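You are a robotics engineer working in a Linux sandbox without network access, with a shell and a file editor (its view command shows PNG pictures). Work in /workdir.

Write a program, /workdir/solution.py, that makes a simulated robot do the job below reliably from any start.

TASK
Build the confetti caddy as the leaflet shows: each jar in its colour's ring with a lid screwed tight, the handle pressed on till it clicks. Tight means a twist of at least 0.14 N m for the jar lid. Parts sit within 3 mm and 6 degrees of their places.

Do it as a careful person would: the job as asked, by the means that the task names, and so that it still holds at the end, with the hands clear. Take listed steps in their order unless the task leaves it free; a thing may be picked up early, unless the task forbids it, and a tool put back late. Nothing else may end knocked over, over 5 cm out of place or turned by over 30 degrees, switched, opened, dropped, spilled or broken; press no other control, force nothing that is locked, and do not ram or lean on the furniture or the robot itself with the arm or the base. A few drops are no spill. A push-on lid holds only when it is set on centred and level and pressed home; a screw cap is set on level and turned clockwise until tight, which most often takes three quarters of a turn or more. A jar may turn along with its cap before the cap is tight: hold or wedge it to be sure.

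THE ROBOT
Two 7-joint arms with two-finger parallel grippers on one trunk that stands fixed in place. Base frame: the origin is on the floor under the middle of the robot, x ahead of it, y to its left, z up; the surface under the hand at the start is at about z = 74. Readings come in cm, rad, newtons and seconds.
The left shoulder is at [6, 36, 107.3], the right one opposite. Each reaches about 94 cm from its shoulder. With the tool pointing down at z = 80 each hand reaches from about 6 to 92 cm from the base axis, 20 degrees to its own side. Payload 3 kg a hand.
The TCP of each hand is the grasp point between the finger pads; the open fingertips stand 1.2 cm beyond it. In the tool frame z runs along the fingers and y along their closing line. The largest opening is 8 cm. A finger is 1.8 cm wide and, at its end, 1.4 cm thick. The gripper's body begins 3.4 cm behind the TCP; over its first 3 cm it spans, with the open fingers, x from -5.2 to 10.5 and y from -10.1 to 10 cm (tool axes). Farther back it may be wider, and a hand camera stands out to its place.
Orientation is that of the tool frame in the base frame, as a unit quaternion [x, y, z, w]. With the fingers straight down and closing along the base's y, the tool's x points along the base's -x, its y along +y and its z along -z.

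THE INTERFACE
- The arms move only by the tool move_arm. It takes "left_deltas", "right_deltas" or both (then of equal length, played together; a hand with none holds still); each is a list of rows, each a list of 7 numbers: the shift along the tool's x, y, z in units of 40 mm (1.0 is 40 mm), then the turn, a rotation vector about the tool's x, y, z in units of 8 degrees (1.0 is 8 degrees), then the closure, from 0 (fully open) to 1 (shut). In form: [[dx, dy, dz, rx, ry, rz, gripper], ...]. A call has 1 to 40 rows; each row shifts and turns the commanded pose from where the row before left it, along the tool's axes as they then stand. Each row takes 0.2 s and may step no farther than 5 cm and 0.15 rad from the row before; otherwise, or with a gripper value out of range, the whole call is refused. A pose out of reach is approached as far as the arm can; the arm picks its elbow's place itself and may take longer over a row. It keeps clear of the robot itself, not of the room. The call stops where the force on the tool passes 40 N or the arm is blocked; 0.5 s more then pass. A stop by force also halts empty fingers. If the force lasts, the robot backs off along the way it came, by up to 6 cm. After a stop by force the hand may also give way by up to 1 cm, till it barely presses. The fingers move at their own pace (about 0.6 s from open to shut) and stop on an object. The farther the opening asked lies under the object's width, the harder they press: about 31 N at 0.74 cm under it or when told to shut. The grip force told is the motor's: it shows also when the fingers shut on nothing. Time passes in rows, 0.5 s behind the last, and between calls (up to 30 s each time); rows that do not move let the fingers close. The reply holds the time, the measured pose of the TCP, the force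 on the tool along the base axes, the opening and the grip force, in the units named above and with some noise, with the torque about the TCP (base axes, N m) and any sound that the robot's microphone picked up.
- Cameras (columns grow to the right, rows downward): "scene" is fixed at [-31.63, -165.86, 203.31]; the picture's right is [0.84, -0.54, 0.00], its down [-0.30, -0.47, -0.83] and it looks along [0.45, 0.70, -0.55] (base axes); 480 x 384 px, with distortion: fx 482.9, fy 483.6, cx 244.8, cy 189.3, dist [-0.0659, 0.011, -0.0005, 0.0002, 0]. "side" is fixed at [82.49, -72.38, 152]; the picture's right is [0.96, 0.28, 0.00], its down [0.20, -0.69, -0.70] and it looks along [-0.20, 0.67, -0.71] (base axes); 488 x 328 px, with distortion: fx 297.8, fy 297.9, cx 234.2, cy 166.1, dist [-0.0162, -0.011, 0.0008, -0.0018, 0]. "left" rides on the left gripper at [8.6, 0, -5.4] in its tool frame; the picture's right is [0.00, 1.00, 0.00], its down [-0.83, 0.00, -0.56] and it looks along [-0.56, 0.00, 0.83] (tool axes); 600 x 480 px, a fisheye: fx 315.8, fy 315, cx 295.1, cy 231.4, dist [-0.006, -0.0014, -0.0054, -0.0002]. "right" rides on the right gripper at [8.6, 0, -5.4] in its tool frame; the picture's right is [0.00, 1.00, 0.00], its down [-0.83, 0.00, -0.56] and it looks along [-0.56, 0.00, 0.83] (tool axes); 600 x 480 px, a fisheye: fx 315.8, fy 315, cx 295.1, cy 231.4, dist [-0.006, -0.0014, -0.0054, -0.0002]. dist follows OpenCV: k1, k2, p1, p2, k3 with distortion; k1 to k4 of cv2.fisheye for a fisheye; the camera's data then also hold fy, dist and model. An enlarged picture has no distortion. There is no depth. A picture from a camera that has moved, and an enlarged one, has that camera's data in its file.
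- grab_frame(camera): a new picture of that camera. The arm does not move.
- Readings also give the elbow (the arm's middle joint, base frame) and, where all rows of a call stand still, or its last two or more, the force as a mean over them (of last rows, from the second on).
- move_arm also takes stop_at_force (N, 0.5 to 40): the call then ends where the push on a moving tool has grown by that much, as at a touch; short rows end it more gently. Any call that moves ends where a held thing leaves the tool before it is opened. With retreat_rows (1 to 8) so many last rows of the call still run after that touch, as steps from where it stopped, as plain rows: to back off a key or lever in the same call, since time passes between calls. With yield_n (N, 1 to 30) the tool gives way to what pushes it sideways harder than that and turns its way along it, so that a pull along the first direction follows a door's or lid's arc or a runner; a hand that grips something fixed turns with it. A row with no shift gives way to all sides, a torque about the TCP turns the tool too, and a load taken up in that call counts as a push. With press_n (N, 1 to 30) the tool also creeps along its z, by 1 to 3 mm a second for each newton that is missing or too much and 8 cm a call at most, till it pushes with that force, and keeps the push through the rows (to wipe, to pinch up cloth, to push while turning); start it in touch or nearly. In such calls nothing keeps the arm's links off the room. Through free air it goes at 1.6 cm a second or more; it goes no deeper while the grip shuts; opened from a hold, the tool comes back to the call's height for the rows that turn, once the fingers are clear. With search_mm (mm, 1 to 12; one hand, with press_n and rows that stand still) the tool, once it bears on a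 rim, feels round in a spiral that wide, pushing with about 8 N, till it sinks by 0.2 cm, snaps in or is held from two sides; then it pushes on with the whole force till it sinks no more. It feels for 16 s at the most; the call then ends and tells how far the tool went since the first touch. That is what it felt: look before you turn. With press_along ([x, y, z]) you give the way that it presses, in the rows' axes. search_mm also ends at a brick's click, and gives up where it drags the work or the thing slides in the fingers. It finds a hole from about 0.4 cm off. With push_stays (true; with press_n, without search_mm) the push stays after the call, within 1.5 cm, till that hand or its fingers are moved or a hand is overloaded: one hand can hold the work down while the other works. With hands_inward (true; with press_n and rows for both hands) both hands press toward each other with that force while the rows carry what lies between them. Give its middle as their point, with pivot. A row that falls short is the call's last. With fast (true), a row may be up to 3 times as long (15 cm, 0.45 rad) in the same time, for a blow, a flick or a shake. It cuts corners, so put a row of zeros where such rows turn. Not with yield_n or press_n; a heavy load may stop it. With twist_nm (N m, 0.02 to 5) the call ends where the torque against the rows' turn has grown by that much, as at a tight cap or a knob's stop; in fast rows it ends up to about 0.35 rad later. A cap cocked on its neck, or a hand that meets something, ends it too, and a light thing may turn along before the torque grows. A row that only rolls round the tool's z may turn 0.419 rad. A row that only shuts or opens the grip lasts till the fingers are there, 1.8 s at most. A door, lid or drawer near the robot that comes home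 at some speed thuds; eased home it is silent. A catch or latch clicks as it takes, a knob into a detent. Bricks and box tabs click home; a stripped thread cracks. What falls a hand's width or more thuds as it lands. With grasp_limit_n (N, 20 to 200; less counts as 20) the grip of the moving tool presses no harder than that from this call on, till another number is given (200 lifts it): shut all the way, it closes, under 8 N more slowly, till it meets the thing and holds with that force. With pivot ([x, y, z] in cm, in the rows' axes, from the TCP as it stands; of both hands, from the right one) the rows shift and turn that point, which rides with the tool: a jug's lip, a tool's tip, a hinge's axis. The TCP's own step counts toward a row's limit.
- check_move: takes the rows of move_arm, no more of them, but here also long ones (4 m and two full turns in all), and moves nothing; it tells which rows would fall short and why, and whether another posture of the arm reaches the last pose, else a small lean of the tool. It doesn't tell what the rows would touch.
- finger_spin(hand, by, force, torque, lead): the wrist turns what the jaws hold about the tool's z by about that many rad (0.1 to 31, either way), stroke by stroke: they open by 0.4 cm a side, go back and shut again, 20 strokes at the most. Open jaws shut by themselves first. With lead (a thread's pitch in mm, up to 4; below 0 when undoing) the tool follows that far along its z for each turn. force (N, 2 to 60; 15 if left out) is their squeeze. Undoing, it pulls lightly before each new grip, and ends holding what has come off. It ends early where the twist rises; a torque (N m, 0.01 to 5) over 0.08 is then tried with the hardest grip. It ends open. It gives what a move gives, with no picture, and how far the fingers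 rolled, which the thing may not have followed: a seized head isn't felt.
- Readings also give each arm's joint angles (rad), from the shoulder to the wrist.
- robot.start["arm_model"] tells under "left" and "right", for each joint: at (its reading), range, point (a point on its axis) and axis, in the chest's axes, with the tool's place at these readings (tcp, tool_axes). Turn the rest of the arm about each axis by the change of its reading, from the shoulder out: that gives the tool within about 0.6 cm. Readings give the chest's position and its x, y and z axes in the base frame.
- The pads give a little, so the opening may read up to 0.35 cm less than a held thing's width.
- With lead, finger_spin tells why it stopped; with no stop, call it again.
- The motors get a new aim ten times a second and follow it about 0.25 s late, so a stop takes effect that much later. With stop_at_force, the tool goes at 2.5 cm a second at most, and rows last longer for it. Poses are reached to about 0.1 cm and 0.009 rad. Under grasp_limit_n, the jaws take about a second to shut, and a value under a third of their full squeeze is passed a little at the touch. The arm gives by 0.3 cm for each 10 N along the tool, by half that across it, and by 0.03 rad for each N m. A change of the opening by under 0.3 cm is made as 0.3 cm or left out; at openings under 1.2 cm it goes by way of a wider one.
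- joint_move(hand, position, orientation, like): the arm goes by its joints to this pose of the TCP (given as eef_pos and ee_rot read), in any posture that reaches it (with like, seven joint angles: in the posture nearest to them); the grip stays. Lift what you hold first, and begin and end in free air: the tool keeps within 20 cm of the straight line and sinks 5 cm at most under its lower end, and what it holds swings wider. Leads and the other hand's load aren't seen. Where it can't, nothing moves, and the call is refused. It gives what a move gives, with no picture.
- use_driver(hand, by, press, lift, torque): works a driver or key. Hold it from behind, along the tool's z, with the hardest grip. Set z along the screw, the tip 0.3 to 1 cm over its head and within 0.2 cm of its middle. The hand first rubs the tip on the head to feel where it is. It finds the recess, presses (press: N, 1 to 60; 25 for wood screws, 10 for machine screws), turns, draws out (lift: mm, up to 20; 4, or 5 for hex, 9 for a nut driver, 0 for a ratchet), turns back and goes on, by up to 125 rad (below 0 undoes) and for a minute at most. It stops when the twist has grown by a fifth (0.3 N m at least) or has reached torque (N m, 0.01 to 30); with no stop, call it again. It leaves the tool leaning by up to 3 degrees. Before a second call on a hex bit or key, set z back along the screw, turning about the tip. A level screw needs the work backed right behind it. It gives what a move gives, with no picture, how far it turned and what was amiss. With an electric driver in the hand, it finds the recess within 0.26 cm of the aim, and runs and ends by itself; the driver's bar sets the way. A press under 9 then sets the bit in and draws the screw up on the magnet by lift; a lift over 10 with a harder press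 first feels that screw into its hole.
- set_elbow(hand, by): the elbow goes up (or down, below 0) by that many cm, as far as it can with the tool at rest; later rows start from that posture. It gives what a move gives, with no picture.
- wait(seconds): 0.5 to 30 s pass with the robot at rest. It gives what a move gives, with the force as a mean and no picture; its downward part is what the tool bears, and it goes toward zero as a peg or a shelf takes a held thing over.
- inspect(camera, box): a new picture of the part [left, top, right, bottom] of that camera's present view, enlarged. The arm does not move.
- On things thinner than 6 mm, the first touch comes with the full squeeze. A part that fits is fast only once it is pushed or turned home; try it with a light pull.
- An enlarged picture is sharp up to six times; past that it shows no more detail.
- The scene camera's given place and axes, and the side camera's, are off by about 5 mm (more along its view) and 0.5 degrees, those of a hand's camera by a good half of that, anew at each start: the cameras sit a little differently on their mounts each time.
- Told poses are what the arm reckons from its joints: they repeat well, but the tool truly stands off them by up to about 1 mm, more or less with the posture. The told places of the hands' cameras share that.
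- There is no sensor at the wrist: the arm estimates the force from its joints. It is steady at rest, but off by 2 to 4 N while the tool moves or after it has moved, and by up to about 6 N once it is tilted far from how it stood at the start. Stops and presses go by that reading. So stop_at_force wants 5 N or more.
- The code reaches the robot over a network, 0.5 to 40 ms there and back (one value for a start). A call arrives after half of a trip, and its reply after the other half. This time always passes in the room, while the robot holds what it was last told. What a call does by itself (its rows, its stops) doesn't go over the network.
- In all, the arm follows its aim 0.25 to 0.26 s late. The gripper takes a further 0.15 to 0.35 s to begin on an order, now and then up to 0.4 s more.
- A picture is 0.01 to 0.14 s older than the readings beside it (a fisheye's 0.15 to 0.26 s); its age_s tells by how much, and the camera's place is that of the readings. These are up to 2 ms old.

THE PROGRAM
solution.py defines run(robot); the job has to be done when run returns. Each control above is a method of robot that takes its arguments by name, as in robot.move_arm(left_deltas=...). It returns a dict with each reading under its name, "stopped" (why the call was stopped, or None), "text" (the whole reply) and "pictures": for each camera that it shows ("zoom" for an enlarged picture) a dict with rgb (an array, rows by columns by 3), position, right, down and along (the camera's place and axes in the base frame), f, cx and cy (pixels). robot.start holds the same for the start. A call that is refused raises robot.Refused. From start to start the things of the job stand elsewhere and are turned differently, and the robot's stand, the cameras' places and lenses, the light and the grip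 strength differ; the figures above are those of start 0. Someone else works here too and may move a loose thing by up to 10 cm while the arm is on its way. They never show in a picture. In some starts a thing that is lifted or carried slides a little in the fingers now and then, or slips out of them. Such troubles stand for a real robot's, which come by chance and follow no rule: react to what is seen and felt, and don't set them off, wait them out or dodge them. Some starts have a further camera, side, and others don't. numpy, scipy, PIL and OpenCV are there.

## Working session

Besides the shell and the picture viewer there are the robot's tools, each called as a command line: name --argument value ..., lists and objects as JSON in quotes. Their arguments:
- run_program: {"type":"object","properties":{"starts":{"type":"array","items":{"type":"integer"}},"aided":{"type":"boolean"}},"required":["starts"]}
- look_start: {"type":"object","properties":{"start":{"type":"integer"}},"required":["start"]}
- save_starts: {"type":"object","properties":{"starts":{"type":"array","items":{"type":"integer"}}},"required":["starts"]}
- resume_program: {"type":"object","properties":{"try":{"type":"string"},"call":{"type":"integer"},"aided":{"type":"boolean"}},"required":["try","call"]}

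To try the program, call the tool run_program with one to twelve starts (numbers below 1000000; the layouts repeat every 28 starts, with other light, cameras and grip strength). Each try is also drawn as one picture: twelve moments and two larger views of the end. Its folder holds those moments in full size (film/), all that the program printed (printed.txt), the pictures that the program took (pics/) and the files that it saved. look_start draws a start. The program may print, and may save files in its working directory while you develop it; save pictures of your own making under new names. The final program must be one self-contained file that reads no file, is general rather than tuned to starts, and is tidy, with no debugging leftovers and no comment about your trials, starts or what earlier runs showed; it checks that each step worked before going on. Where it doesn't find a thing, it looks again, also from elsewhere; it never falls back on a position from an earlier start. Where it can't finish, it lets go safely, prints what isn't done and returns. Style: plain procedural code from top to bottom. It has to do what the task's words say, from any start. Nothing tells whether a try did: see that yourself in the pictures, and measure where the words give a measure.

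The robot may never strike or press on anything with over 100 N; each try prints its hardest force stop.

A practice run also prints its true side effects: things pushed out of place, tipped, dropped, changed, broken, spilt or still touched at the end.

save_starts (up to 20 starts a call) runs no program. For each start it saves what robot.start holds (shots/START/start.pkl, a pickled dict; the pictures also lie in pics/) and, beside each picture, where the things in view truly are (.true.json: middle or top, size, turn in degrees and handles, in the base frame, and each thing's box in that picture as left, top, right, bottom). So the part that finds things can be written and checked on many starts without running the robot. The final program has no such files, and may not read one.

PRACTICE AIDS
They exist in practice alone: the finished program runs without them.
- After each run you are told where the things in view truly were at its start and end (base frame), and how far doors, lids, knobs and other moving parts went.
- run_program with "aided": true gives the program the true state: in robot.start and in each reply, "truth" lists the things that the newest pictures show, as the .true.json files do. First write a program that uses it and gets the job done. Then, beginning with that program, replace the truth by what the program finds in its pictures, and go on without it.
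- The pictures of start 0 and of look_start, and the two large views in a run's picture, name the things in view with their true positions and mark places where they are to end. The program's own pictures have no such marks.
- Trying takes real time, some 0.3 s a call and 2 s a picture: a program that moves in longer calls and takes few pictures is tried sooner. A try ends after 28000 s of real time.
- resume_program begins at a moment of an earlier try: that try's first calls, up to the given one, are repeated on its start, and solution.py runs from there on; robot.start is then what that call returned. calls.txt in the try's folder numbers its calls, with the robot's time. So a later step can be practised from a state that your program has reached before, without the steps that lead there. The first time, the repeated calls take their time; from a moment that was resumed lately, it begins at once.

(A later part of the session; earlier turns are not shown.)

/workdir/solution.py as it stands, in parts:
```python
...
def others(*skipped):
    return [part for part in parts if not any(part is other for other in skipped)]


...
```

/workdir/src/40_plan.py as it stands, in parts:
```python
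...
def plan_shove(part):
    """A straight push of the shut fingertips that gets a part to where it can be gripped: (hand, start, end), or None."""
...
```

```bash
cd /workdir && cat src/40_plan.py src/50_survey.py
```

```text
# ---------------------------------------------------------------- keeping clear of things

def block(pose, half_x, half_y, radius, top):
    """An obstacle: a rounded rectangle that reaches from the floor up to top."""
    return [*pose[0][:2], np.arctan2(pose[1][1, 0], pose[1][0, 0]), half_x, half_y, radius, top]


def backdrop():
    """The bins and the leaflet, which stand behind the place where the mat was first seen."""
    middles = [compose(scene['first mat'], (np.array([front + 31, (right + left) / 2, 0]), LEVEL)) for front, right, left, _ in BACKDROP]
    return [block(middle, 30, (left - right) / 2 - 1, 1, top) for middle, (_, right, left, top) in zip(middles, BACKDROP)]


def obstacles(*skipped):
    blocks = [block(scene['mat'], 200, 200, 0, TABLE), block(scene['base'], 0, 0, .7, POST_TOP), *backdrop()]
    blocks += [block(pose, half_x, half_y, .2, pose[0][2]) for pose, half_x, half_y in slabs(*skipped)]
    for part in others(*skipped):
        p, R = part['pose']
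        for radius, low, high in BULK[part['kind']]:
            ends = p + np.outer([low, high], R[:, 2])
            run = (ends[1] - ends[0])[:2]
            flat = (ends.mean(0), turn(UP * np.arctan2(run[1], run[0])))
            top = ends[:, 2].max() + radius * np.hypot(*R[:2, 2])
            rounding = radius * abs(R[2, 2])
            blocks.append(block(flat, np.hypot(*run) / 2, radius - rounding, rounding + .3, top + .05))
    return np.array(blocks, np.float32)


def distances(points, blocks):
    """How far each point is from the nearest obstacle."""
    x, y, yaw, half_x, half_y, radius, top = np.asarray(blocks, np.float32).T
    dx, dy, dz = (points[..., i, None].astype(np.float32) - c for i, c in enumerate((x, y, top)))
    signed = lambda a, b: np.hypot(np.maximum(a, 0), np.maximum(b, 0)) + np.minimum(np.maximum(a, b), 0)
    flat = signed(np.abs(dx * np.cos(yaw) + dy * np.sin(yaw)) - half_x, np.abs(dy * np.cos(yaw) - dx * np.sin(yaw)) - half_y)
    return signed(flat - radius, dz).min(-1)


@functools.cache
def hand_points(width):
    """Points on the gripper in the tool frame, and the room that each of them needs."""
    boxes = hand_boxes(width)
    fingers = np.vstack([box_points(low, high, .8) for low, high in boxes[:6]])
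    body = np.vstack([*(box_points(low, high, 1.5) for low, high in boxes[6:]),
                      *(circle_edges(0, 0, z, 4.4)[:, :3] for z in (-10.5, -12.5, -14.5, -17))])
    return np.vstack([fingers, body]), np.repeat([.15, .5], [len(fingers), len(body)])


def room(hand, tool, points, needs, blocks):
    """How much more room than they need the gripper, its load and the arm have at a tool pose."""
    _, _, wrist, forearm = posture(hand, *tool)
    arm = np.array([tool[0] - 20.7 * tool[1][:, 2], wrist, wrist - 10 * forearm, wrist - 20 * forearm])
    return min((distances(tool[0] + points @ tool[1].T, blocks) - needs).min(), distances(arm, blocks).min() - 7)


def travel(robot, hand, goal):
    """Goes up, across above everything in the way, and down to a tool pose."""
    raise_elbow(robot, hand)
    points, needs = hand_points(max(readings[hand + '_gripper_width'], 8 * (1 - closures[hand])))
    load = loads.get(hand)
    if load:
        carried = load['grasp'][0] + surface(load['kind']) @ load['grasp'][1].T
        points, needs = np.vstack([points, carried]), np.append(needs, np.full(len(carried), .5))
    blocks, start = obstacles(*loads.values()), tool_pose(hand)
    a, b = tilt_and_yaw(hand, start), tilt_and_yaw(hand, goal)
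    # From one tilt to another the tool passes through upright, or the wrist might flip.
    upright = min(np.linalg.norm(tilt[:3]) for tilt in (a, b, a - b)) > .25
    between = [((start[0] + goal[0]) / 2, pointing((a[3] + b[3]) / 2))] * bool(upright)
    for level, back in itertools.product(np.arange(max(start[0][2], goal[0][2]), 125, 2), (0, 8)):
        across = [(np.array([p[0] - back, p[1], level]), R) for p, R in (start, *between, goal)]
        if all(room(hand, pose, points, needs, blocks) > 1.2 for ends in itertools.pairwise(across) for pose in line(hand, *ends, 2)):
            route = [raised(start, level - start[0][2]), *across, raised(goal, level - goal[0][2]), goal]
            return move(robot, **{hand: [b for a, b in zip([start, *route], route) if b is goal or not np.allclose(a[0], b[0])
                                         or not np.allclose(a[1], b[1])]})
    raise Trouble(f'no free way for the {hand} hand')


def park(robot, hand):
    if np.linalg.norm(tool_pose(hand)[0] - PARKED[hand][0]) > 3:
        travel(robot, hand, PARKED[hand])


# ---------------------------------------------------------------- choosing grasps

def held_at(height, pitch, shy):
    """A part's pose in the tool frame: gripped at a height, slanted by pitch, and with the pads shy of its axis."""
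    R = turn([0, pitch, 0]) @ DOWN
    return UP * .25 - height * R[:, 2] + shy * np.sign(R[2, 0]) * R[:, 0], R


def clashes(kind, grasp, width):
    """Whether a held part would reach into the gripper."""
    boxes = hand_boxes(width + .1) + np.repeat([0, .3], [6, 5])[:, None, None] * [[-1], [1]]
    placed = (grasp[0] + surface(kind) @ grasp[1].T)[:, None]
    return ((placed > boxes[:, 0]) & (placed < boxes[:, 1])).all(2).any()


def centred(grasp):
    """A part's pose in the tool frame once the fingers have shut on it and lined it up."""
    p, R = grasp
    kept = [1, 0, 1] if abs(R[1, 2]) < .7 else [0, 1, 0]
    return p * [1, 0, 1], turn(swing(R[:, 2], unit(R[:, 2] * kept))) @ R


def grasps(kind):
    """The usual ways to hold a part: its pose in the tool frame, the width gripped, the fingers' play, the hold's drawback."""
    found = []
    for height, width, steepest, penalty in GRIPS[kind]:
        for pitch in np.radians(np.arange(-steepest, steepest + 1, 7.5)):
            # The fingertips must not reach past the underside of a lying part.
            shy = max(0, .9 * (abs(np.sin(pitch)) + abs(np.cos(pitch))) - width / 2 + .27) * (abs(pitch) > .7)
            found.append(dict(grasp=held_at(height, pitch, shy), width=width, play=PLAY, penalty=penalty + shy))
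    return [way for way in found if not clashes(kind, way['grasp'], way['width'])]


def opening(kind, pose, way):
    """How wide the fingers open to come or go; they have to pass the knob of a standing handle."""
    return max(way['width'], 3 * (kind == 'handle' and tilt_of(pose) < .5)) + way['play']


def tool_choices(pose, grasp, turns=AROUND):
    """The tool poses all round a part's axis that hold it in a given way."""
    p, R = pose
    if abs(R[2, 2]) < .995:
        R = tipped(tilt_of(pose), np.arctan2(R[1, 2], R[0, 2])) @ turn(UP * np.arctan2(R[1, 2], R[0, 2]))
    R = R @ turn(turns[:, None] * UP) @ grasp[1].T
    return p - R @ grasp[0], R


def near_blocks(blocks, point):
    return blocks[[distances(point, [b]) < 25 for b in blocks]]


def shortfalls(hand, places, Rs, blocks):
    """By how much tool poses lie beyond what an arm can do (below 0 if it can), and how awkward they are for it."""
    stretch, easy, wrist, _ = posture(hand, places, Rs)
    tilts = np.arccos(np.clip(-Rs[:, 2, 2], -1, 1))
    beyond = np.max([stretch - 71.6, 5 * (tilts - 1.2), -27 - places[:, 1] * SIDE[hand], 7 - distances(wrist, blocks),
                     np.where(easy, -1, 2)], 0)
    return beyond, 3 * tilts ** 2 + 3 * Rs[:, 2, 1] ** 2 + .2 * (1 + Rs[:, 0, 0]) + np.maximum(0, stretch - 67) ** 3 / 20


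def grasp_costs(part, pose, ways, blocks):
    """How awkward it is to hold a part at a pose: by hand, way of holding, and turn round the part's axis."""
    blocks, back = near_blocks(blocks, pose[0]), backdrop()
    costs = np.full((2, len(ways), len(AROUND)), np.inf)
    for g, way in enumerate(ways):
        places, Rs = tool_choices(pose, way['grasp'])
        points, needs = hand_points(opening(part['kind'], pose, way))
        beyond, awkward = np.swapaxes([shortfalls(hand, places, Rs, blocks) for hand in HANDS], 0, 1)
        for a in np.flatnonzero(beyond.min(0) < 0):
            placed = places[a] + points @ Rs[a].T
            if placed[:, 2].min() > TABLE and (spare := distances(placed, blocks) - needs).min() >= 0:
                cost = way['penalty'] + max(0, 2 - distances(placed, back).min()) ** 2 + 4 * max(0, .15 - spare.min())
                cost += 2 * max(0, 1 - spare[placed[:, 2] > pose[0][2] - .3].min()) ** 2
                costs[:, g, a] = np.where(beyond[:, a] < 0, cost + awkward[:, a], np.inf)
    return costs


def tight_grasps(part, blocks):
    """Searches finely for ways to take a lying part out of a tight spot: with less play, shallow, askew, or by both ends."""
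    kind, pose, blocks = part['kind'], part['pose'], near_blocks(blocks, part['pose'][0])

    def way_for(x, grip, side):
        (height, leeway, width, slant, across), (shift, pitch, roll, skew, shy) = grip, x
        p, R = held_at(height + leeway * shift, side * np.radians(90 + slant * pitch), shy * (.3 + width / 8))
        grasp = turn(UP * skew) @ (p - UP * .25) + UP * .25, turn(UP * (skew + np.radians(across))) @ R @ turn(UP * ((1 - side) * np.pi / 2 + roll))
        return dict(grasp=grasp, width=width, play=round(.7 + 2.2 * abs(skew), 1), penalty=3 + shy + abs(skew) * LENGTHS[kind])

    def badness(x, hand, grip, side):
        way = way_for(x, grip, side)
        places, Rs = tool_choices(pose, way['grasp'], AROUND[:1])
        points, needs = hand_points(opening(kind, pose, way))
        beyond, awkward = shortfalls(hand, places, Rs, blocks)
        spare = min((distances(places[0] + points @ Rs[0].T, blocks) - needs).min(), -beyond[0], .4)
        return way['penalty'] + min(awkward[0], 9) - 30 * spare + 10 * (spare < 0) + 50 * clashes(kind, centred(way['grasp']), way['width'])

    limits, hands = [(-1, 1), (-1, 1), (-.8, .8), (-.4, .4), (0, 1)], [hand for hand in HANDS if pose[0][1] * SIDE[hand] > -8]
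    improve = lambda *choice: differential_evolution(badness, limits, choice, maxiter=40, popsize=6, seed=0, polish=False).x
    return [way_for(improve(hand, grip, side), grip, side) for hand, grip, side in itertools.product(hands, TIGHT_GRIPS[kind], (-1, 1))]


def rests_for(part, lying):
    """Free places where a part can be put down to be taken up again in another way, or by the other hand."""
    kind, blocks = part['kind'], obstacles(part)
    spots = scene['base'][0] + np.array([(x, y, 0) for x in (-15.5, -11) for y in range(-24, 25, 4)]) @ scene['base'][1].T
    free = np.minimum(distances(spots * [1, 1, 0] + UP * 75.2, blocks[blocks[:, 6] > 75]), 8) - np.abs(spots[:, 1]) / 20
    chosen = []
    for spot in spots[np.argsort(-free)]:
        if len(chosen) < 4 and all(np.linalg.norm(spot - other) > 5 + 2 * len(chosen) for other in chosen):
            chosen.append(spot)
    if lying:
        attitudes = [tipped(np.radians(LYING[kind]), bearing) for bearing in np.arange(8) * np.pi / 4] if kind in LYING else []
    else:
        attitudes = [LEVEL] * (kind in ('jar', 'closed jar', 'lid', 'handle'))
    poses = [(resting(kind, spot, R), R) for spot in chosen for R in attitudes]
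    rests = [dict(pose=pose, depth=0, mark=None) for pose in poses
             if distances(pose[0] + surface(kind) @ pose[1].T, blocks[blocks[:, 6] > 75]).min() > 1]
    holes = [seat_for(name) for name in SEATS if kind == SEATS[name][0] == 'pillar' and not lying and not part_in(name)]
    return rests + holes


def stop_costs(part, stop, ways):
    """The grasp costs at a seat or a rest. The handle goes onto its post only in an upright grip, where it cannot swivel."""
    ways = [dict(way, grasp=centred(way['grasp'])) for way in ways]
    slanted = np.array([stop['mark'] == 'post' and way['grasp'][1][2, 2] > -.96 for way in ways])
    return np.where(slanted[:, None], np.inf, grasp_costs(part, stop['pose'], ways, obstacles(part)))


def plan(part, goals, daring=0):
    """The next move that brings a part toward one of its goals, by way of three rests at most. None if there is no way.

    Where it is hemmed in, the margins round its neighbours are given up step by step (daring).
    """
    ways, blocks = grasps(part['kind']), obstacles(part)
    blocks[:, 5:] -= daring * np.array([1, .3])
    over_turns = lambda costs: costs if part['kind'] == 'plate' else costs.min(2, keepdims=True)
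    starts = [part['pose']] + [(part['pose'][0], part['pose'][1] @ DOWN)] * (part['kind'] == 'pillar')
    firsts = [grasp_costs(part, pose, ways, blocks) for pose in starts]
    if goals and np.min(firsts) > 7 and .7 < tilt_of(part['pose']) < 2.4:
        ways += tight_grasps(part, blocks)
        firsts = [grasp_costs(part, pose, ways, blocks) for pose in starts]
    stops, tables, best = [], [], (np.inf,)
    for stage in range(3 if goals and np.isfinite(firsts).any() else 0):
        more = rests_for(part, lying=stage == 2) if stage else goals
        stops, tables = stops + more, tables + [stop_costs(part, stop, ways) for stop in more]
        links = np.array([[(over_turns(a) + over_turns(b)).min() + REGRASP for b in tables] for a in tables])
        onward = np.where(np.arange(len(stops)) < len(goals), 0, np.inf)
        for _ in range(3):
            onward = np.minimum(onward, (links + onward).min(1))
        for start, first in zip(starts, firsts):
            for stop, table, rest in zip(stops, tables, onward):
                total = over_turns(first) + over_turns(table) + rest
                if total.min() < best[0]:
                    best = total.min(), np.unravel_index(total.argmin(), total.shape), start, first, stop, table
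        if best[0] < REGRASP * (1 + 2 * stage):
            break
    if np.isinf(best[0]):
        return plan(part, goals, daring + .17) if goals and daring < .3 else None
    cost, (h, g, a), start, first, stop, table = best
    grasp, plate = ways[g]['grasp'], part['kind'] == 'plate'
    take = tool_choices(start, grasp)[1][a if plate else first[h, g].argmin()]
    gives = tool_choices(stop['pose'], centred(grasp))[1]
    return dict(ways[g], cost=cost + 50 * daring, hand=HANDS[h], grasp=(grasp[0], take.T @ start[1]), start=start, stop=stop,
                take=take, give=gives[a if plate else table[h, g].argmin()], arc=gives[free_arc(table[h, g])])


def free_arc(costs):
    """The longest clockwise run of turns round a part's axis that are all nearly as good as the best one."""
    free, count = costs < costs.min() + 3, len(costs)
    runs = [list(itertools.takewhile(lambda i: free[i], np.arange(first, first - count, -1) % count)) for first in range(count)]
    return max(runs, key=len)


def plan_shove(part):
    """A straight push of the shut fingertips that gets a part to where it can be gripped: (hand, start, end), or None."""
    kind, (p, R) = part['kind'], part['pose']
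    blocks, body, ways = obstacles(part), p + surface(kind) @ R.T, grasps(kind)
    floor, (points, needs), pushes = body[:, 2].min(), hand_points(0), []
    for way in map(heading, AROUND):
        gaps = [distances(body + length * way, blocks[blocks[:, 6] > floor + .3]).min() for length in range(14)]
        for length in 2, 5, 9, 13:
            if min(gaps[:length + 1]) > min(gaps[0], 0) - .15 and ground(p + length * way) > floor - .5:
                pushes.append((grasp_costs(part, (p + length * way, R), ways, blocks).min() + length - min(gaps[length], 2), length, way))
    Rs = np.array([pointing(yaw, tilt, bearing) for tilt in (0, .45, .9) for bearing in AROUND[::3 if tilt else 24] for yaw in AROUND[::2]])
    for cost, length, way in sorted(pushes, key=lambda push: push[0]):
        rear = body[body @ way < (body @ way).min() + .3].mean(0)
        for aside, hand in itertools.product((0, -.6, .6), HANDS) if cost < 30 else ():
            tips = rear + aside * np.cross(UP, way) - 2 * way
            starts = tips - 1.15 * Rs[:, :, 2]
            starts[:, 2] = floor + .3 - (points @ Rs[:, 2].T).min(0)
            beyond, awkward = np.max([shortfalls(hand, starts + along * way, Rs, blocks) for along in (0, length + 1)], 0)
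            for i in sorted(np.flatnonzero(beyond < 0), key=lambda i: awkward[i]):
                placed = starts[i] + points @ Rs[i].T
                if not within(part, placed, .25).any() and all((distances(placed + along * way, blocks) > needs).all()
                                                               for along in range(length + 2)):
                    return hand, (starts[i], Rs[i]), (starts[i] + (length + 1) * way, Rs[i])
    return None


# ---------------------------------------------------------------- looking round

def sweep(robot, middle, rows, sides, height):
    """Takes pictures with both hands at each distance ahead (rows) and to the side."""
    views = []
    for i, side in enumerate(sides):
        for x in rows[::(-1) ** i]:
            for hand in HANDS:
                raise_elbow(robot, hand)
            move(robot, **{hand: [(np.array([x, middle + SIDE[hand] * side, height]), DOWN)] for hand in HANDS})
            views += [wide_view(robot, hand) for hand in HANDS]
    return views


def find_base(views, mat):
    yaws = np.arctan2(mat[1][1, 0], mat[1][0, 0]) + np.radians(np.arange(-30, 31, 3))
    base, _ = find_slab('base', views, mat[0], 17, 44, yaws)
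    base = lock_on('base', base, best_views(views, base[0], 4), 2, .25, turn(np.arange(-.3, .31, .02)[:, None] * UP))
    return fit('base', base, best_views(views, base[0], 4), [.4, .4, .05, 0, 0, .02])


def find_work(robot, shift):
    """Finds the mat and the base, and measures the cameras' mounts by looking at the base from several sides."""
    views = sweep(robot, shift, [44, 56], [17], 105)
    mat, _ = find_slab('mat', views, np.array([65, 0]), 45, 75, np.radians(np.arange(-12, 13, 2)))
    base = find_base(views, mat)
    if match('base', base, views) < .3:
        raise Trouble('the base is not in sight')
    scene.update({'mat': mat, 'first mat': mat, 'base': base})
    for hand in HANDS:
        park(robot, OTHER[hand])
        for yaw, tilt, back, height in (-90, 10, 2, 99), (-20, 25, 16, 95), (50, 0, 4, 99):
            yaw, tilt, bearing = np.radians([yaw * SIDE[hand], tilt, -25 * SIDE[hand]])
            pose = base[0] * [1, 1, 0] + height * UP - back * heading(yaw), pointing(yaw, tilt, bearing)
            move(robot, **{hand: [within_reach(hand, pose, 70)]})
            views += [close_view(robot, hand, base[0], 14), wide_view(robot, hand)]
    base, count = calibrate(views, calibrate(views, base)[0])
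    if count < 3:
        raise Trouble("the base's holes do not show")
    mat = lock_on('mat', mat, views, 2, .25, turn(np.arange(-.06, .061, .01)[:, None] * UP))
    scene['base'], scene['first mat'] = base, fit('mat', mat, views, [1, 1, 0, 0, 0, .01])
    scene['wood'] = {hand: tints_at([view for view in views if view['hand'] == hand],
                                    base[0] + flat_grid(0, 5, 11, 1).reshape(-1, 3) @ base[1].T) for hand in HANDS}


def track_caddy(views, reach):
    """Measures anew where the base lies, or the plate on it; the seated parts go with it. Tells how well it matches."""
    plate = part_in('well plate')
    kind, pose = ('plate', plate['pose']) if plate else ('base', scene['base'])
    views = [unobstructed(view, kind, pose[0]) for view in views]
    found = pose
    for wide, step, turns in [(reach, .3, np.arange(-12, 13) * .025)] * (reach > 2) + [(min(reach, 2), .15, np.arange(-5, 6) * .012)]:
        found = lock_on(kind, found, views, wide, step, turn(turns[:, None] * UP))
    found = fit(kind, found, views, [.2, .2, .15, 0, 0, .015], .25)
    quality = match(kind, found, views)
    note('caddy', kind=kind, before=pose, pose=found, quality=quality, seen=share_seen(kind, found, views[0]))  #dbg
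    if quality > .3:
        scene['base'] = raised(found, scene['base'][0][2] - pose[0][2])
        for part in parts:
            part['pose'] = seat_for(part['seat'])['pose'] if part['seat'] else part['pose']
    return quality


def find_fixtures(views):
    """Measures anew where the caddy, the mat and the pillars' rack lie."""
    near = best_views(views, scene['base'][0], 4)
    if track_caddy(near, 2) < .55 and track_caddy(near, 11) < .3:
        raise Trouble('the caddy is not where it was')
    mat = lock_on('mat', scene['mat'], views, 11, .4, turn(np.arange(-.24, .25, .015)[:, None] * UP))
    mat = fit('mat', mat, views, [1, 1, 0, 0, 0, .02], .6)
    if 'stand' in scene:
        scene['stand'] = compose(mat, compose(invert(scene['mat']), scene['stand']))
    scene['mat'] = mat
    yaws = np.arctan2(mat[1][1, 0], mat[1][0, 0]) + np.radians(np.arange(-6, 7, 3))
    scene['rack'], _ = find_slab('rack', views, mat[0], 14, 41, yaws)


def refit(part, views):
    """Measures a resting part's pose anew; tells how well it matches the pictures."""
    kind, (p, R) = part['kind'], part['pose']
    views = [unobstructed(view, kind, p, part) for view in views]
    if kind == 'plate':
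        pose = fit(kind, lock_on(kind, (p, R), views, .6), views, [.2, .2, .05, .005, .005, .02], .3)
    else:
        pose = fit(kind, lock_on(kind, (p, R), views, .5, .1), views, [.15, .15, .06, .06, .06, .06], .25)
        if tilt_of(pose) < .08 and tilt_of((p, R)) < .2:
            pose = fit(kind, (np.append(pose[0][:2], p[2]), turn(swing(R[:, 2], UP)) @ R), views, [.2, .2, .04, 0, 0, 0], .2)
    part['pose'] = pose
    quality = match(kind, pose, views)
    note('refit', kind=kind, before=(p, R), pose=pose, quality=quality, seen=share_seen(kind, pose, views[-1]))  #dbg
    return quality


def check_seats(views):
    """Measures the seated parts anew. One that is off its seat counts as loose again; one that is gone is forgotten."""
    covered = ('plate', 'pillar') if part_in('well plate') else ()
    for part in [part for part in parts if part['seat'] and part['kind'] not in covered]:
        near = best_views(views, part['pose'][0], 6)
        if 'jar' in part['kind'] and not part.get('fast'):
            clear = [unobstructed(view, 'jar', part['pose'][0], part) for view in near]
            part['kind'] = settle('jar', part['colours'], part['pose'], clear)[1]
        if refit(part, near) < .2:
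            parts[:] = others(part)
        elif sits_in(part, part['seat']):
            part['pose'] = seat_for(part['seat'])['pose']
        else:
            part['seat'] = None


def survey(robot):
    """Looks over the whole work surface and finds all loose parts anew; from further places, too, if some are missing."""
    for hand in HANDS:
        park(robot, hand)
        set_grip(robot, hand, 8)
    x, y, _ = scene['base'][0]
    parts[:], views = [part for part in parts if part['seat']], []
    for ahead, sides in (0, [40, 17]), (-4, [28, 46]), (2, [34, 14]):
        views += sweep(robot, y, [max(x - 28 + ahead, 38), x - 16 + ahead, x - 4 + ahead], sides, 97)
        find_fixtures(views)
        check_seats(views)
        if not count_of('plate', ()):
            find_plate(views)
        for kind, colours, count in STOCK:
            find_parts(kind, colours, count, views)
        if count_of('plate', ()) and all(count_of(kind, colours) >= count for kind, colours, count in STOCK):
            break
    name_jars(views)
    for part, name in itertools.product(parts, SEATS):
        if part['name'] in (name, 'pillar') and SEATS[name][0] in part['kind'] and sits_in(part, name):
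            part.update(seat=name, pose=seat_for(name)['pose'])
    tools = [part['pose'][0] for part in parts if part['kind'] in TOOL_HOLES and not part['seat'] and tilt_of(part['pose']) < .2]
    if len(tools) == 2 and np.linalg.norm(tools[0] - tools[1]) < 7:
        yaw = np.arctan2(*(tools[0] - tools[1])[1::-1]) + np.pi / 2
        scene['stand'] = np.append(np.mean(tools, 0)[:2], SLABS['stand'][2]), turn(UP * yaw)
    if 'stand' in scene:
        near = best_views(views, scene['stand'][0], 6)
        stand = lock_on('stand', scene['stand'], near, 1, .15, turn(np.arange(-8, 9)[:, None] * .03 * UP))
        scene['stand'] = fit('stand', stand, near, [.2, .2, 0, 0, 0, .03])
    note('survey', scene=scene, parts=parts, mounts=mounts, views=len(views))  #dbg
```

```bash
cd /workdir && cat src/60_handle.py
```

```text
# ---------------------------------------------------------------- picking and placing

def aim(part, pose, near):
    """The tool pose, in an orientation near the given one, at which a gripped part has a given pose."""
    p, R = part['grasp']
    tool = pose[1] @ R.T if part['kind'] == 'plate' else turn(swing(near @ R[:, 2], pose[1][:, 2])) @ near
    return pose[0] - tool @ p, tool


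def drawn_back(tool, distance):
    """A tool pose moved away from what lies between the fingers, as nearly upward as these allow."""
    p, R = tool
    return p + distance * unit(UP - R[2, 1] * R[:, 1]), R


def check_neighbours(part, view):
    """Makes sure that the loose parts round a part, as far as they show, still are where they were."""
    for other in others(part):
        kind, pose = other['kind'], other['pose']
        if not other['seat'] and np.linalg.norm(pose[0] - part['pose'][0]) < 16:
            clear = unobstructed(view, kind, pose[0], other)
            if share_seen(kind, pose, clear) > .6:
                quality = match(kind, lock_on(kind, pose, [clear], .4, .1), [clear])
                note('neighbour', kind=kind, pose=pose, quality=quality)  #dbg
                if quality < .12:
                    raise Trouble(f'a {kind} beside the {part["name"]} has moved')


def look_at(robot, hand, part, earlier=None):
    """Measures a resting part from close by, together with an earlier picture or with a wide one that shows its neighbours."""
    if earlier is None:
        earlier = wide_view(robot, hand)
        check_neighbours(part, earlier)
    view = close_view(robot, hand, part['pose'][0], 14 if part['kind'] == 'plate' else 6)
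    if refit(part, [earlier, view]) < .25 or match(part['kind'], part['pose'], [view]) < .15:
        raise Trouble(f'the {part["name"]} is not where it was')
    return view


def slipped_poses(part, pose, tool, views):
    """Fits of a gripped part to the pictures, starting from where it may have slid, leant or swung to between the pads."""
    kind, across, pads = part['kind'], tool[1][:, 1], tool[0] + np.outer([.25, -.4, .9], tool[1][:, 2])
    if kind == 'plate':
        return [fit(kind, pose, views, size * np.array([.1, .1, .15, .03, .03, .05]), size * .3, pose[1]) for size in (1, 2, 4)]
    down, reach = unit(across[2] * across - UP), .4 if kind == 'lid' else 1.4
    frame, starts = np.column_stack([down, np.cross(across, down) * .5, across]), []
    for swivel in 0, *np.outer([.03, .06, .11, .18, .26, .35, .45], [-1, 1]).ravel():
        leans = [turned(pose, swivel * across + a * np.cross(across, pose[1][:, 2]), pads[0]) for a in np.linspace(-.06, .06, 7)]
        slides = [lock_on(kind, (p + .3 * reach * down, R), views, reach, .07, frame=frame) for p, R in leans]
        starts.append(max(slides, key=lambda start: match(kind, start, views)))
    starts = pose, starts[0], *sorted(starts[1:], key=lambda start: -match(kind, start, views))[:3]
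    fits = [fit(kind, start, views, [.08, .05, .08, .015, .025, .015], .2, tool[1], pads[0]) for start in starts]
    return [found for found in fits if within(dict(part, pose=found), pads, .2).any()]


def locate_held(part, tool, views, doubt):
    """Measures where a part that may have slid in the fingers is; a new pose must match better by doubt, a far one by more."""
    kind, pose = part['kind'], compose(tool, part['grasp'])
    choices = pose, *slipped_poses(part, pose, tool, views)
    qualities = [match(kind, choice, views) for choice in choices]
    changes = np.array([np.linalg.norm(surface(kind) @ (R - pose[1]).T + p - pose[0], axis=1).max() for p, R in choices])
    best = np.argmax(qualities - doubt * (changes > 0) - .4 * np.minimum(changes, .6))
    part['pose'] = choices[best]
    note('hold', kind=kind, before=pose, pose=part['pose'], quality=qualities[best], seen=share_seen(kind, pose, views[0]), tool=tool, all=qualities, choices=choices, changes=changes)  #dbg
    if qualities[best] < .2:
        raise Trouble(f'the {part["name"]} does not sit in the fingers as it should')
    part['grasp'] = compose(invert(tool), part['pose'])


def holds(hand, part):
    return abs(readings[hand + '_gripper_width'] - part['width'] + .1) < .45


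def check_hold(robot, hand, doubt=.06):
    """Makes sure that the hand still carries its part and measures how that sits; gives the picture taken."""
    part, tool = loads[hand], tool_pose(hand)
    if not holds(hand, part):
        raise Trouble(f'the {part["name"]} has slipped in the fingers')
    view = close_view(robot, hand, compose(tool, part['grasp'])[0] - UP * 2, 14 if part['kind'] == 'plate' else 7)
    locate_held(part, tool, [view], doubt)
    return view


def grip(robot, hand, part):
    """Shuts the fingers on a part, which centres it between them."""
    set_grip(robot, hand, 0)
    if not holds(hand, part):
        set_grip(robot, hand, part['width'] + PLAY)
        raise Trouble(f'the fingers missed the {part["name"]}')
    part['grasp'] = centred(compose(invert(tool_pose(hand)), part['pose']))
    loads[hand] = part


def reach_for(robot, part, way):
    """Brings the open fingers round a part, looking at it on the way down, and shuts them."""
    hand = way['hand']
    part.update(pose=way['start'], grasp=way['grasp'], width=way['width'])
    goal = lambda: aim(part, part['pose'], way['take'])
    park(robot, OTHER[hand])
    set_grip(robot, hand, opening(part['kind'], part['pose'], way))
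    top = (part['pose'][0] + surface(part['kind']) @ part['pose'][1].T)[:, 2].max()
    gap = max(top - goal()[0][2], 0) + 1.8
    travel(robot, hand, drawn_back(goal(), gap + 4))
    view = look_at(robot, hand, part)
    move(robot, **{hand: [drawn_back(goal(), gap)]})
    look_at(robot, hand, part, view)
    move(robot, **{hand: [drawn_back(goal(), gap)]})
    if feel(robot, hand, goal(), 7) and np.linalg.norm(tool_pose(hand)[0] - goal()[0]) > .25:
        raise Trouble(f'the fingers met something beside the {part["name"]}')
    grip(robot, hand, part)
    part['origin'] = seat_for(part['seat']) if part['seat'] else dict(pose=part['pose'], depth=2.5, mark=None)


def lift(robot, hand):
    """Draws the gripped part straight up out of its place; a jar that leans in a ring is set upright first."""
    part = loads[hand]
    part['seat'] = None
    for ring in [seat_for(f'{colour} jar') for colour in RINGS if 'jar' in part['kind'] and tilt_of(part['pose']) > .1]:
        if np.linalg.norm(part['pose'][0] - ring['pose'][0]) < 1.2:
            move(robot, **{hand: [aim(part, raised(ring['pose'], .4), tool_pose(hand)[1])]})
            part['origin'] = ring
    end = raised(tool_pose(hand), 6)
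    if feel(robot, hand, end, 20, .5):
        raise Trouble(f'the {part["name"]} did not come along')
    check_hold(robot, hand, -.03)


def find_seat(robot, hand, name, view):
    """The pose of a seat as seen from where the hand is: by the whole caddy first, then by its hole, ring or jar."""
    shows = name == 'well plate' or track_caddy([wide_view(robot, hand)], .8) > .3
    seat = seat_for(name)
    (p, R), mark = seat['pose'], seat['mark']
    if mark in MARK_HEIGHTS:
        pose = np.append(p[:2], scene['base'][0][2] + MARK_HEIGHTS[mark]), R
        view = unobstructed(view, mark, pose[0], part_in(name.replace('lid', 'jar')))
        found = fit(mark, lock_on(mark, pose, [view], .25, .06), [view], [.1, .1, .02, 0, 0, 0], .15)
        note('mark', kind=mark, before=pose, pose=found, quality=match(mark, found, [view]), seen=share_seen(mark, found, view))  #dbg
        if match(mark, found, [view]) > .3:
            p, shows = np.append(found[0][:2], p[2]), True
    if not shows:
        raise Trouble('the caddy is not where it was')
    return p, R


def sink(robot, hand, height, stop):
    """Lowers the tool until what it holds bears; where that is above the given height, feels for the way in."""
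    left = lambda: tool_pose(hand)[0][2] - height
    push = lambda force: feel(robot, hand, raised(tool_pose(hand), -left() - .6), force, .2)
    push(7)
    note('touch', name=stop.get('name'), left=left())  #dbg
    first = tool_pose(hand)
    for bearing in np.radians([90, 270, 30, 210, 150, 330]):
        # A jar would swivel in the fingers if it were dragged over its ring, so it hops round the first touch.
        if stop['mark'] == 'ring' and left() > stop['depth'] - .8:
            move(robot, **{hand: [raised(tool_pose(hand), .5), (first[0] + .5 * UP + .25 * heading(bearing), first[1])]})
            push(6)
            note('search', name=stop.get('name'), left=left())  #dbg
    for twist in (.01, -.02, .03, -.04) * bool(stop['mark']):
        if left() < .35 or stop['mark'] == 'ring' and left() > stop['depth'] - .8:
            break
        press(robot, hand, 10)
        p, R = tool_pose(hand)
        if left() > max(stop['depth'] - .45, .35):
            press(robot, hand, 12, search_mm=3)
        elif left() > .35 and stop['mark'] == 'tool hole':
            mouth = np.append(loads[hand]['pose'][0][:2], scene['base'][0][2] + MARK_HEIGHTS['tool hole'])
            cone = [turn(.05 * np.sin(a / 6) * heading(a)) for a in np.linspace(0, 6 * np.pi, 36)]
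            press(robot, hand, 7, [(mouth + lean @ (p - mouth), lean @ R) for lean in cone])
        elif left() > .35:
            play(robot, {hand: [(p + .3 * UP, R), (p + .3 * UP, turn(UP * twist) @ R)]})
        push(7)
        note('search', name=stop.get('name'), left=left())  #dbg
    return left()


def set_down(robot, hand, stop, near):
    """Brings the carried part to a seat or a rest and lowers it until it bears there."""
    part, pose = loads[hand], stop['pose']
    travel(robot, hand, raised(aim(part, pose, near), stop['depth'] + 2.5))
    view = check_hold(robot, hand)
    if stop['mark']:
        pose = find_seat(robot, hand, stop['name'], view)
    goal = aim(part, pose, near)
    move(robot, **{hand: [raised(goal, stop['depth'] + 2), raised(goal, stop['depth'] + .6)]})
    part['pose'] = pose
    left = sink(robot, hand, goal[0][2], stop)
    part['pose'] = compose(tool_pose(hand), part['grasp'])
    if stop['mark'] and abs(left) > .5:
        raise Trouble(f'the {part["name"]} did not go home')


def let_go(robot, hand, seat):
    """Opens the fingers, draws them off and checks that the part has stayed."""
    part = loads.pop(hand)
    set_grip(robot, hand, opening(part['kind'], part['pose'], dict(part, play=PLAY)))
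    part['seat'] = seat
    move(robot, **{hand: [drawn_back(tool_pose(hand), 6)]})
    quality = refit(part, [close_view(robot, hand, part['pose'][0], 14 if part['kind'] == 'plate' else 6)])
    if quality < .2 or seat and not sits_in(part, seat):
        part['seat'] = None
        raise Trouble(f'the {part["name"]} did not stay where it was put')
    if seat:
        note('seated', name=seat, pose=part['pose'], seat=seat_for(seat)['pose'])  #dbg
        part['pose'] = seat_for(seat)['pose']


def bring(robot, part, goals, way):
    """Brings a part to one of its goals, by way of rests where that needs another grip. The hand still holds it there."""
    for _ in range(5):
        if way is None:
            break
        note('way', name=part['name'], way=way)  #dbg
        if way['stop'].get('name') == 'well plate':
            # The plate will hide the base, so the base is measured beforehand from the same posture.
            park(robot, OTHER[way['hand']])
            travel(robot, way['hand'], (way['stop']['pose'][0] + UP * (way['stop']['depth'] + 4.3), way['give']))
            if track_caddy([wide_view(robot, way['hand'])], .8) < .3:
                raise Trouble('the base is not where it was')
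        reach_for(robot, part, way)
        lift(robot, way['hand'])
        set_down(robot, way['hand'], way['stop'], way['arc'][0] if way['stop']['mark'] == 'jar' else way['give'])
        if any(way['stop'] is goal for goal in goals):
            return way
        let_go(robot, way['hand'], None)
        way = plan(part, goals)
    raise Trouble(f'no way to bring the {part["name"]} to its place')


def put_away(robot, hand):
    """Puts a carried part back where it came from, or else on a free place that suits the grip."""
    part, tries = loads[hand], 0
    with contextlib.suppress(Trouble):
        check_hold(robot, hand, -.03)
    for stop in part['origin'], *rests_for(part, False), *rests_for(part, True):
        costs = grasp_costs(part, stop['pose'], [dict(part, play=PLAY, penalty=0)], obstacles(part))[HANDS.index(hand), 0]
        if hand in loads and tries < 2 and np.isfinite(costs.min()):
            tries += 1
            with contextlib.suppress(Trouble):
                park(robot, OTHER[hand])
                set_down(robot, hand, stop, tool_choices(stop['pose'], part['grasp'])[1][costs.argmin()])
                let_go(robot, hand, stop.get('name'))


def rise(robot, hand):
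    """Takes a hand up and away; an arm whose shoulder or wrist has flipped goes back into its usual posture."""
    p, R = tool = tool_pose(hand)
    clear = (p - 8 * R[:, 2], R) if R[2, 2] > -.3 else drawn_back(tool, 5)
    angles = readings[hand + '_joint angles']
    flipped = abs(angles[0]) > 1.8 or abs(angles[2]) > 1.8 or angles[5] < 0
    height = 106 if flipped else 0 if hand in loads else 100
    play(robot, {hand: line(hand, tool, clear) + line(hand, clear, raised(clear, max(height - clear[0][2], 0)))})
    if flipped:
        place, usual = PARKED[hand][0] + 8 * UP, [.3 * SIDE[hand], .1, 0, 2, 0, 1, .3 * SIDE[hand]]
        readings.update(robot.joint_move(hand=hand, position=place.tolist(), orientation=[0, 1, 0, 0], like=usual))


def free_hands(robot):
    """Leaves both hands empty and clear of the work, whatever they were doing."""
    for hand in sorted(HANDS, key=lambda hand: hand in loads):
        if hand in loads and readings[hand + '_gripper_width'] > .5:
            rise(robot, hand)
            put_away(robot, hand)
        if loads.pop(hand, None) and readings[hand + '_gripper_width'] > .5:
            feel(robot, hand, raised(tool_pose(hand), TABLE + 1 - tool_pose(hand)[0][2]), 7)
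        set_grip(robot, hand, min(readings[hand + '_gripper_width'] + PLAY, 8))
        rise(robot, hand)
```

```bash
cd /workdir && cat src/70_job.py src/90_debug.py
```

```text
# ---------------------------------------------------------------- lids

def screw_in_place(robot, hand, jar, arc, angle):
    """Turns a lid clockwise on its jar, stroke by stroke, under a light push."""
    while angle > 0:
        start, stroke = tool_pose(hand), min(angle, max(len(arc) - 1, 1) * AROUND[1])
        axis = compose(start, jar['grasp'])[0]
        turning = lambda pose, by: [(axis + turn(UP * a) @ (pose[0] - axis), turn(UP * a) @ pose[1])
                                    for a in np.linspace(0, by, int(abs(by) / .14) + 2)]
        if press(robot, hand, 6, turning(start, -stroke)) or not holds(hand, jar):
            raise Trouble(f'the lid of the {jar["name"]} does not turn')
        angle -= stroke
        note('stroke', stroke=stroke, drop=start[0][2] - tool_pose(hand)[0][2])  #dbg
        if angle > 0:
            back = turning(raised(turning(start, -stroke)[-1], tool_pose(hand)[0][2] - start[0][2]), min(stroke, angle))
            set_grip(robot, hand, jar['width'] + PLAY)
            play(robot, {hand: [raised(pose, .3) for pose in back]})
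            move(robot, **{hand: back[-1:]})
            set_grip(robot, hand, 0)


def hand_over(robot, jar, giver, taker, width):
    """Shuts one hand on a jar that the other holds, and opens the other."""
    held = dict(jar)
    jar['width'] = width
    try:
        grip(robot, taker, jar)
    except Trouble:
        jar.update(held)
        raise
    del loads[giver]
    set_grip(robot, giver, held['width'] + 2.2)


def tighten(robot, hand, jar):
    """Holds a lifted jar by its body with the other hand and turns its lid until the twist is high enough."""
    helper, (x, y, _) = OTHER[hand], scene['base'][0]
    travel(robot, hand, aim(jar, (np.array([max(x - 14, 52), y / 2 + 4 * SIDE[hand], 97]), LEVEL), DOWN))
    check_hold(robot, hand)
    R = pointing(-1.35 * SIDE[helper], 1.62, -1.35 * SIDE[helper])
    beside = lambda gap: (jar['pose'][0] - 2.2 * jar['pose'][1][:, 2] - (gap + .25) * R[:, 2], R)
    set_grip(robot, helper, 6)
    travel(robot, helper, beside(8))
    carry = dict(jar), tool_pose(hand)[1]
    jar['pose'] = fit(jar['kind'], jar['pose'], [close_view(robot, helper, jar['pose'][0], 7)], [.1, .1, 0, 0, 0, 0], .3, R)
    move(robot, **{helper: [beside(3)]})
    if feel(robot, helper, beside(0), 8):
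        raise Trouble(f'the {helper} hand met the {jar["name"]} too early')
    hand_over(robot, jar, hand, helper, 3.8)
    p, axes = jar['pose']
    over = p + 4.95 * axes[:, 2], turn(swing(UP, axes[:, 2])) @ DOWN
    move(robot, **{hand: [over]})
    readings.update(robot.finger_spin(hand=hand, by=9, force=20, torque=.22, lead=3.5))
    note('spin', text=readings['text'][-130:], stopped=readings['stopped'])  #dbg
    jar['fast'] = 'rose to the torque' in str(readings['stopped'])
    move(robot, **{hand: [over]})
    close_view(robot, helper, jar['pose'][0], 7); note('spun', name=jar['name'])  #dbg
    # The felt twist is noisy, so a last stroke goes on until the lightly shut fingers slide on the lid.
    set_grip(robot, hand, 0, grasp_limit_n=24)
    play(robot, {hand: [(over[0], over[1] @ turn(UP * angle)) for angle in np.linspace(.1, .8, 8)]})
    set_grip(robot, hand, 5.6, grasp_limit_n=200)
    check_hold(robot, helper, .2)
    note('spun', name=jar['name'])  #dbg
    move(robot, **{hand: [aim(carry[0], jar['pose'], carry[1])]})
    hand_over(robot, jar, helper, hand, 3.4)
    move(robot, **{helper: [beside(8)]})
    park(robot, helper)
    check_hold(robot, hand, -.03)


def close_jar(robot, name, part, way):
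    """Starts a lid on a seated jar, takes the jar out to tighten the lid, and puts it back into its ring."""
    jar, ring = part_in(name.replace('lid', 'jar')), seat_for(name.replace('lid', 'jar'))
    if part is jar:
        reach_for(robot, jar, dict(way, take=way['arc'][0]))
    else:
        lidded.add(jar['colours'])
        way = bring(robot, part, [way['goal']], way)
        parts[:] = others(part)
        jar.update(kind='closed jar', width=part['width'], grasp=compose(part['grasp'], (-UP * LID_ON_JAR, LEVEL)), origin=ring)
        loads[way['hand']] = jar
    hand = way['hand']
    screw_in_place(robot, hand, jar, way['arc'], 4.4)
    lift(robot, hand)
    tighten(robot, hand, jar)
    set_down(robot, hand, ring, way['give'])
    let_go(robot, hand, ring['name'])
    if not jar['fast']:
        raise Trouble(f'the {name} did not get tight')


# ---------------------------------------------------------------- the job

def move_aside(robot, part, suits):
    """Brings a part to a rest that suits, if there is a way."""
    rests = [rest for lying in (False, True) for rest in rests_for(part, lying) if suits(rest)]
    way = plan(part, rests)
    if way:
        let_go(robot, bring(robot, part, rests, way)['hand'], None)


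def clear_round_base(robot):
    """Moves aside the lids and the handle where the built caddy would keep the hands from them."""
    caddy = [block(scene['base'], 6.25, 12.5, .2, 80.2), block(scene['base'], 3.4, 6.2, 2.2, 86), block(scene['base'], 0, 10.6, 1, 87)]
    for part in parts:
        if part['kind'] in ('lid', 'handle') and not part['seat'] and distances(part['pose'][0], caddy) < 12:
            ways = grasps(part['kind'])
            cost = lambda pose: grasp_costs(part, pose, ways, np.vstack([obstacles(part), caddy])).min()
            if cost(part['pose']) > 8:
                move_aside(robot, part, lambda rest: cost(rest['pose']) < 3)


def make_room(robot, part):
    """Pushes a part that cannot be gripped into the open, or else takes a loose neighbour away from it."""
    apart = lambda thing: np.linalg.norm((thing['pose'][0] - part['pose'][0])[:2])
    shove = plan_shove(part)
    if shove:
        hand, start, end = shove
        park(robot, OTHER[hand])
        set_grip(robot, hand, 0)
        travel(robot, hand, raised(start, 8))
        look_at(robot, hand, part)
        note('shove', hand=hand, start=start, end=end)  #dbg
        if not feel(robot, hand, start, 7):
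            feel(robot, hand, end, 9)
        return move(robot, **{hand: [raised(tool_pose(hand), 8)]})
    for other in sorted(others(part), key=apart):
        if not other['seat'] and apart(other) < 12:
            move_aside(robot, other, lambda rest: apart(rest) > 16)
            if apart(other) > 12:
                return


def press_handle(robot, handle, way):
    """Pushes the handle down on its post with the shut fingertips, harder and harder until it clicks."""
    hand, R = way['hand'], way['give']
    clicked = lambda: any('snap' in sound for sound in sounds)
    if not clicked():
        park(robot, OTHER[hand])
        touching = handle['pose'][0] + 4.2 * UP - 1.15 * R[:, 2], R
        travel(robot, hand, raised(touching, 3))
        set_grip(robot, hand, 0)
        feel(robot, hand, raised(touching, -1), 6, .2)
        for force in 12, 18, 24, 30:
            if not clicked():
                press(robot, hand, force)
                note('press', force=force, z=tool_pose(hand)[0] - touching[0], clicked=clicked())  #dbg
        if not clicked():
            feel(robot, hand, raised(tool_pose(hand), -.4), 8, .05)
        move(robot, **{hand: [raised(touching, 5)]})
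    handle['fast'] = clicked()
    if not handle['fast']:
        raise Trouble('the handle did not click')


def steps_left():
    """The steps that are not done; a lid has to be tight on a seated jar, and the handle has to have clicked."""
    done = [part['seat'] for part in parts if part['kind'] != 'handle']
    done += [part['seat'].replace('jar', 'lid') for part in parts if part['seat'] and part.get('fast')]
    return [name for name in SEATS if name not in done]


def parts_for(name):
    """The parts that could go to a seat: upright ones before others, near ones before far ones."""
    kind, begun = SEATS[name][0], part_in(name.replace('lid', 'jar'))
    if begun and begun['kind'] != 'jar':
        return [begun]
    loose = [part for part in parts if part['name'] in (name, kind) and part['name'] != 'jar' and not part['seat']]
    return sorted(loose, key=lambda part: (tilt_of(part['pose']) > .1, np.linalg.norm(part['pose'][0] - seat_for(name)['pose'][0])))


def next_step(robot):
    """The next step of the leaflet; among steps of one kind, an easy one goes before an awkward one."""
    left, options = steps_left(), []
    for name in [name for name in left if SEATS[name][0] == SEATS[left[0]][0]]:
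        for part in parts_for(name)[:3]:
            seat = seat_for(part['seat'] or name)
            way = plan(part, [seat])
            if way:
                options.append((name, part, dict(way, goal=seat)))
                if way['cost'] < 2 * REGRASP:
                    return options[-1]
    if not options:
        for part in parts_for(left[0])[:1]:
            make_room(robot, part)
        raise Trouble(f'no part for the {left[0]} is in sight and in reach')
    return min(options, key=lambda option: option[2]['cost'])


def build(robot):
    while steps_left():
        name, part, way = next_step(robot)
        if SEATS[name][0] == 'lid':
            close_jar(robot, name, part, way)
        elif part['seat']:
            press_handle(robot, part, way)
        else:
            sounds.clear()
            let_go(robot, bring(robot, part, [way['goal']], way)['hand'], name)
        note('done', name=name)  #dbg


def run(robot):
    readings.update(robot.start)
    fewest, idle = len(SEATS), 0
    while idle < 5:
        try:
            if 'wood' not in scene:
                find_work(robot, (0, 6, -6, 3, -3)[idle])
            survey(robot)
            if not steps_left():
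                break
            clear_round_base(robot)
            build(robot)
        except (Trouble, robot.Refused) as trouble:
            print('Looking again:', trouble)
            note('trouble', text=str(trouble))  #dbg
            with contextlib.suppress(robot.Refused):
                free_hands(robot)
        idle = 0 if len(steps_left()) < fewest else idle + 1
        fewest = min(fewest, len(steps_left()))
    for hand in HANDS:
        with contextlib.suppress(Trouble, robot.Refused, KeyError):
            park(robot, hand)
    print('Not done: ' + ', '.join(steps_left()) if steps_left() else 'The caddy is built.')


import pickle, time, traceback, copy
LOG, NOTES, COUNT = [], [], dict(calls=0, pictures=0)


def note(tag, **data):
    NOTES.append(copy.deepcopy(dict(data, tag=tag, time=readings.get('time'), call=COUNT['calls'], picture=COUNT['pictures'], truth=COUNT.get('truth'))))
    if tag in ('done', 'trouble', 'survey'):
        pickle.dump(NOTES, open('notes.pkl', 'wb'))
    if tag in ('done', 'survey'):
        pickle.dump(dict(scene=scene, parts=parts, mounts=mounts, lidded=lidded, closures=closures), open('state%d.pkl' % COUNT['calls'], 'wb'))


def log_move(paths, options):
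    NOTES.append(dict(tag='move', call=COUNT['calls'], time=readings['time'], options=options, stopped=readings['stopped'], text=readings['text'],
                      ends={h: p[-1] for h, p in paths.items()}, tools={h: tool_pose(h) for h in paths}))


class Watched:
    def __init__(self, robot):
        self.robot, self.start, self.Refused = robot, robot.start, robot.Refused

    def __getattr__(self, name):
        def call(**arguments):
            COUNT['calls'] += 1
            reply = getattr(self.robot, name)(**arguments)
            if reply.get('pictures'):
                COUNT['pictures'] += 1
                COUNT['truth'] = [(t['name'], t.get('centre'), t.get('yaw'), t.get('tilt')) for t in reply.get('truth', [])]
            return reply
        return call


plain_run = run


def run(robot):
    began = time.time()
    try:
        plain_run(Watched(robot))
    except Exception:
        print(*[l for l in traceback.format_exc().splitlines() if "File" in l][-3:], traceback.format_exc().splitlines()[-1])
    pickle.dump(NOTES, open('notes.pkl', 'wb'))
    print('sim %.0f real %.0f calls %d' % (readings['time'], time.time() - began, COUNT['calls']))
```

```bash
cd /workdir && cp -r src tmp/src_ctx9_start && python - <<'E'
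import re
s=open('src/40_plan.py').read()
i=s.index('def plan_shove')
s=s[:i].rstrip('\n')+'\n\n\n'
open('src/40_plan.py','w').write(s)
s=open('src/70_job.py').read()
i=s.index('    shove = plan_shove(part)'); j=s.index('    for other in sorted(others(part), key=apart):')
s=s[:i]+s[j:]
s=s.replace('"""Pushes a part that cannot be gripped into the open, or else takes a loose neighbour away from it."""','"""Takes a loose neighbour away from a part that cannot be gripped."""')
open('src/70_job.py','w').write(s)
E
./mk.sh && python -m pyflakes solution.py; sed -n '/def make_room/,/^def press/p' src/70_job.py; cat tmp/sum.py
```

```text
1712 solution.py
def make_room(robot, part):
    """Takes a loose neighbour away from a part that cannot be gripped."""
    apart = lambda thing: np.linalg.norm((thing['pose'][0] - part['pose'][0])[:2])
    for other in sorted(others(part), key=apart):
        if not other['seat'] and apart(other) < 12:
            move_aside(robot, other, lambda rest: apart(rest) > 16)
            if apart(other) > 12:
                return


def press_handle(robot, handle, way):
# sum.py RUNPREFIX : one short account per start
import sys,glob,pickle,re,numpy as np
for d in sorted(glob.glob('runs/%s_start*'%sys.argv[1]),key=lambda d:int(d.split('start')[1])):
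    if len(sys.argv)>2 and d.split('start')[1] not in sys.argv[2:]: continue
    try: N=pickle.load(open(d+'/notes.pkl','rb'))
    except Exception as e: print(d,e); continue
    out=[]; k=0
    for n in N:
        if n['tag']=='done': k+=1; last=n['name']
        if n['tag']=='trouble': out.append('\n    c%d after %d: %s'%(n['call'],k,n['text'][:110]))
        if n['tag']=='survey' and len(n['parts'])+sum(p['kind']=='closed jar' for p in n['parts'])<20: out.append('\n    c%d survey has %d'%(n['call'],len(n['parts'])+sum(p['kind']=='closed jar' for p in n['parts'])))
        if n['tag']=='move' and 'passed its limit' in (n['stopped'] or ''): out.append('\n    c%d %s'%(n['call'],re.sub(r'\(the readings.*?\)|; the comm.*','',n['stopped'])[15:120]))
        if n['tag']=='move' and 'heard' in n['text'] and 'snap' not in n['text']: out.append('\n    c%d %s'%(n['call'],re.search('heard.*',n['text'])[0]))
    S=[n for n in N if n['tag']=='search']
    print(d[5:],'done',k,'searches',len(S),'time %d'%N[-1]['time'],open(d+'/printed.txt').read().strip().split('\n')[-2][:90],*out)
python3.13: No module named pyflakes
```

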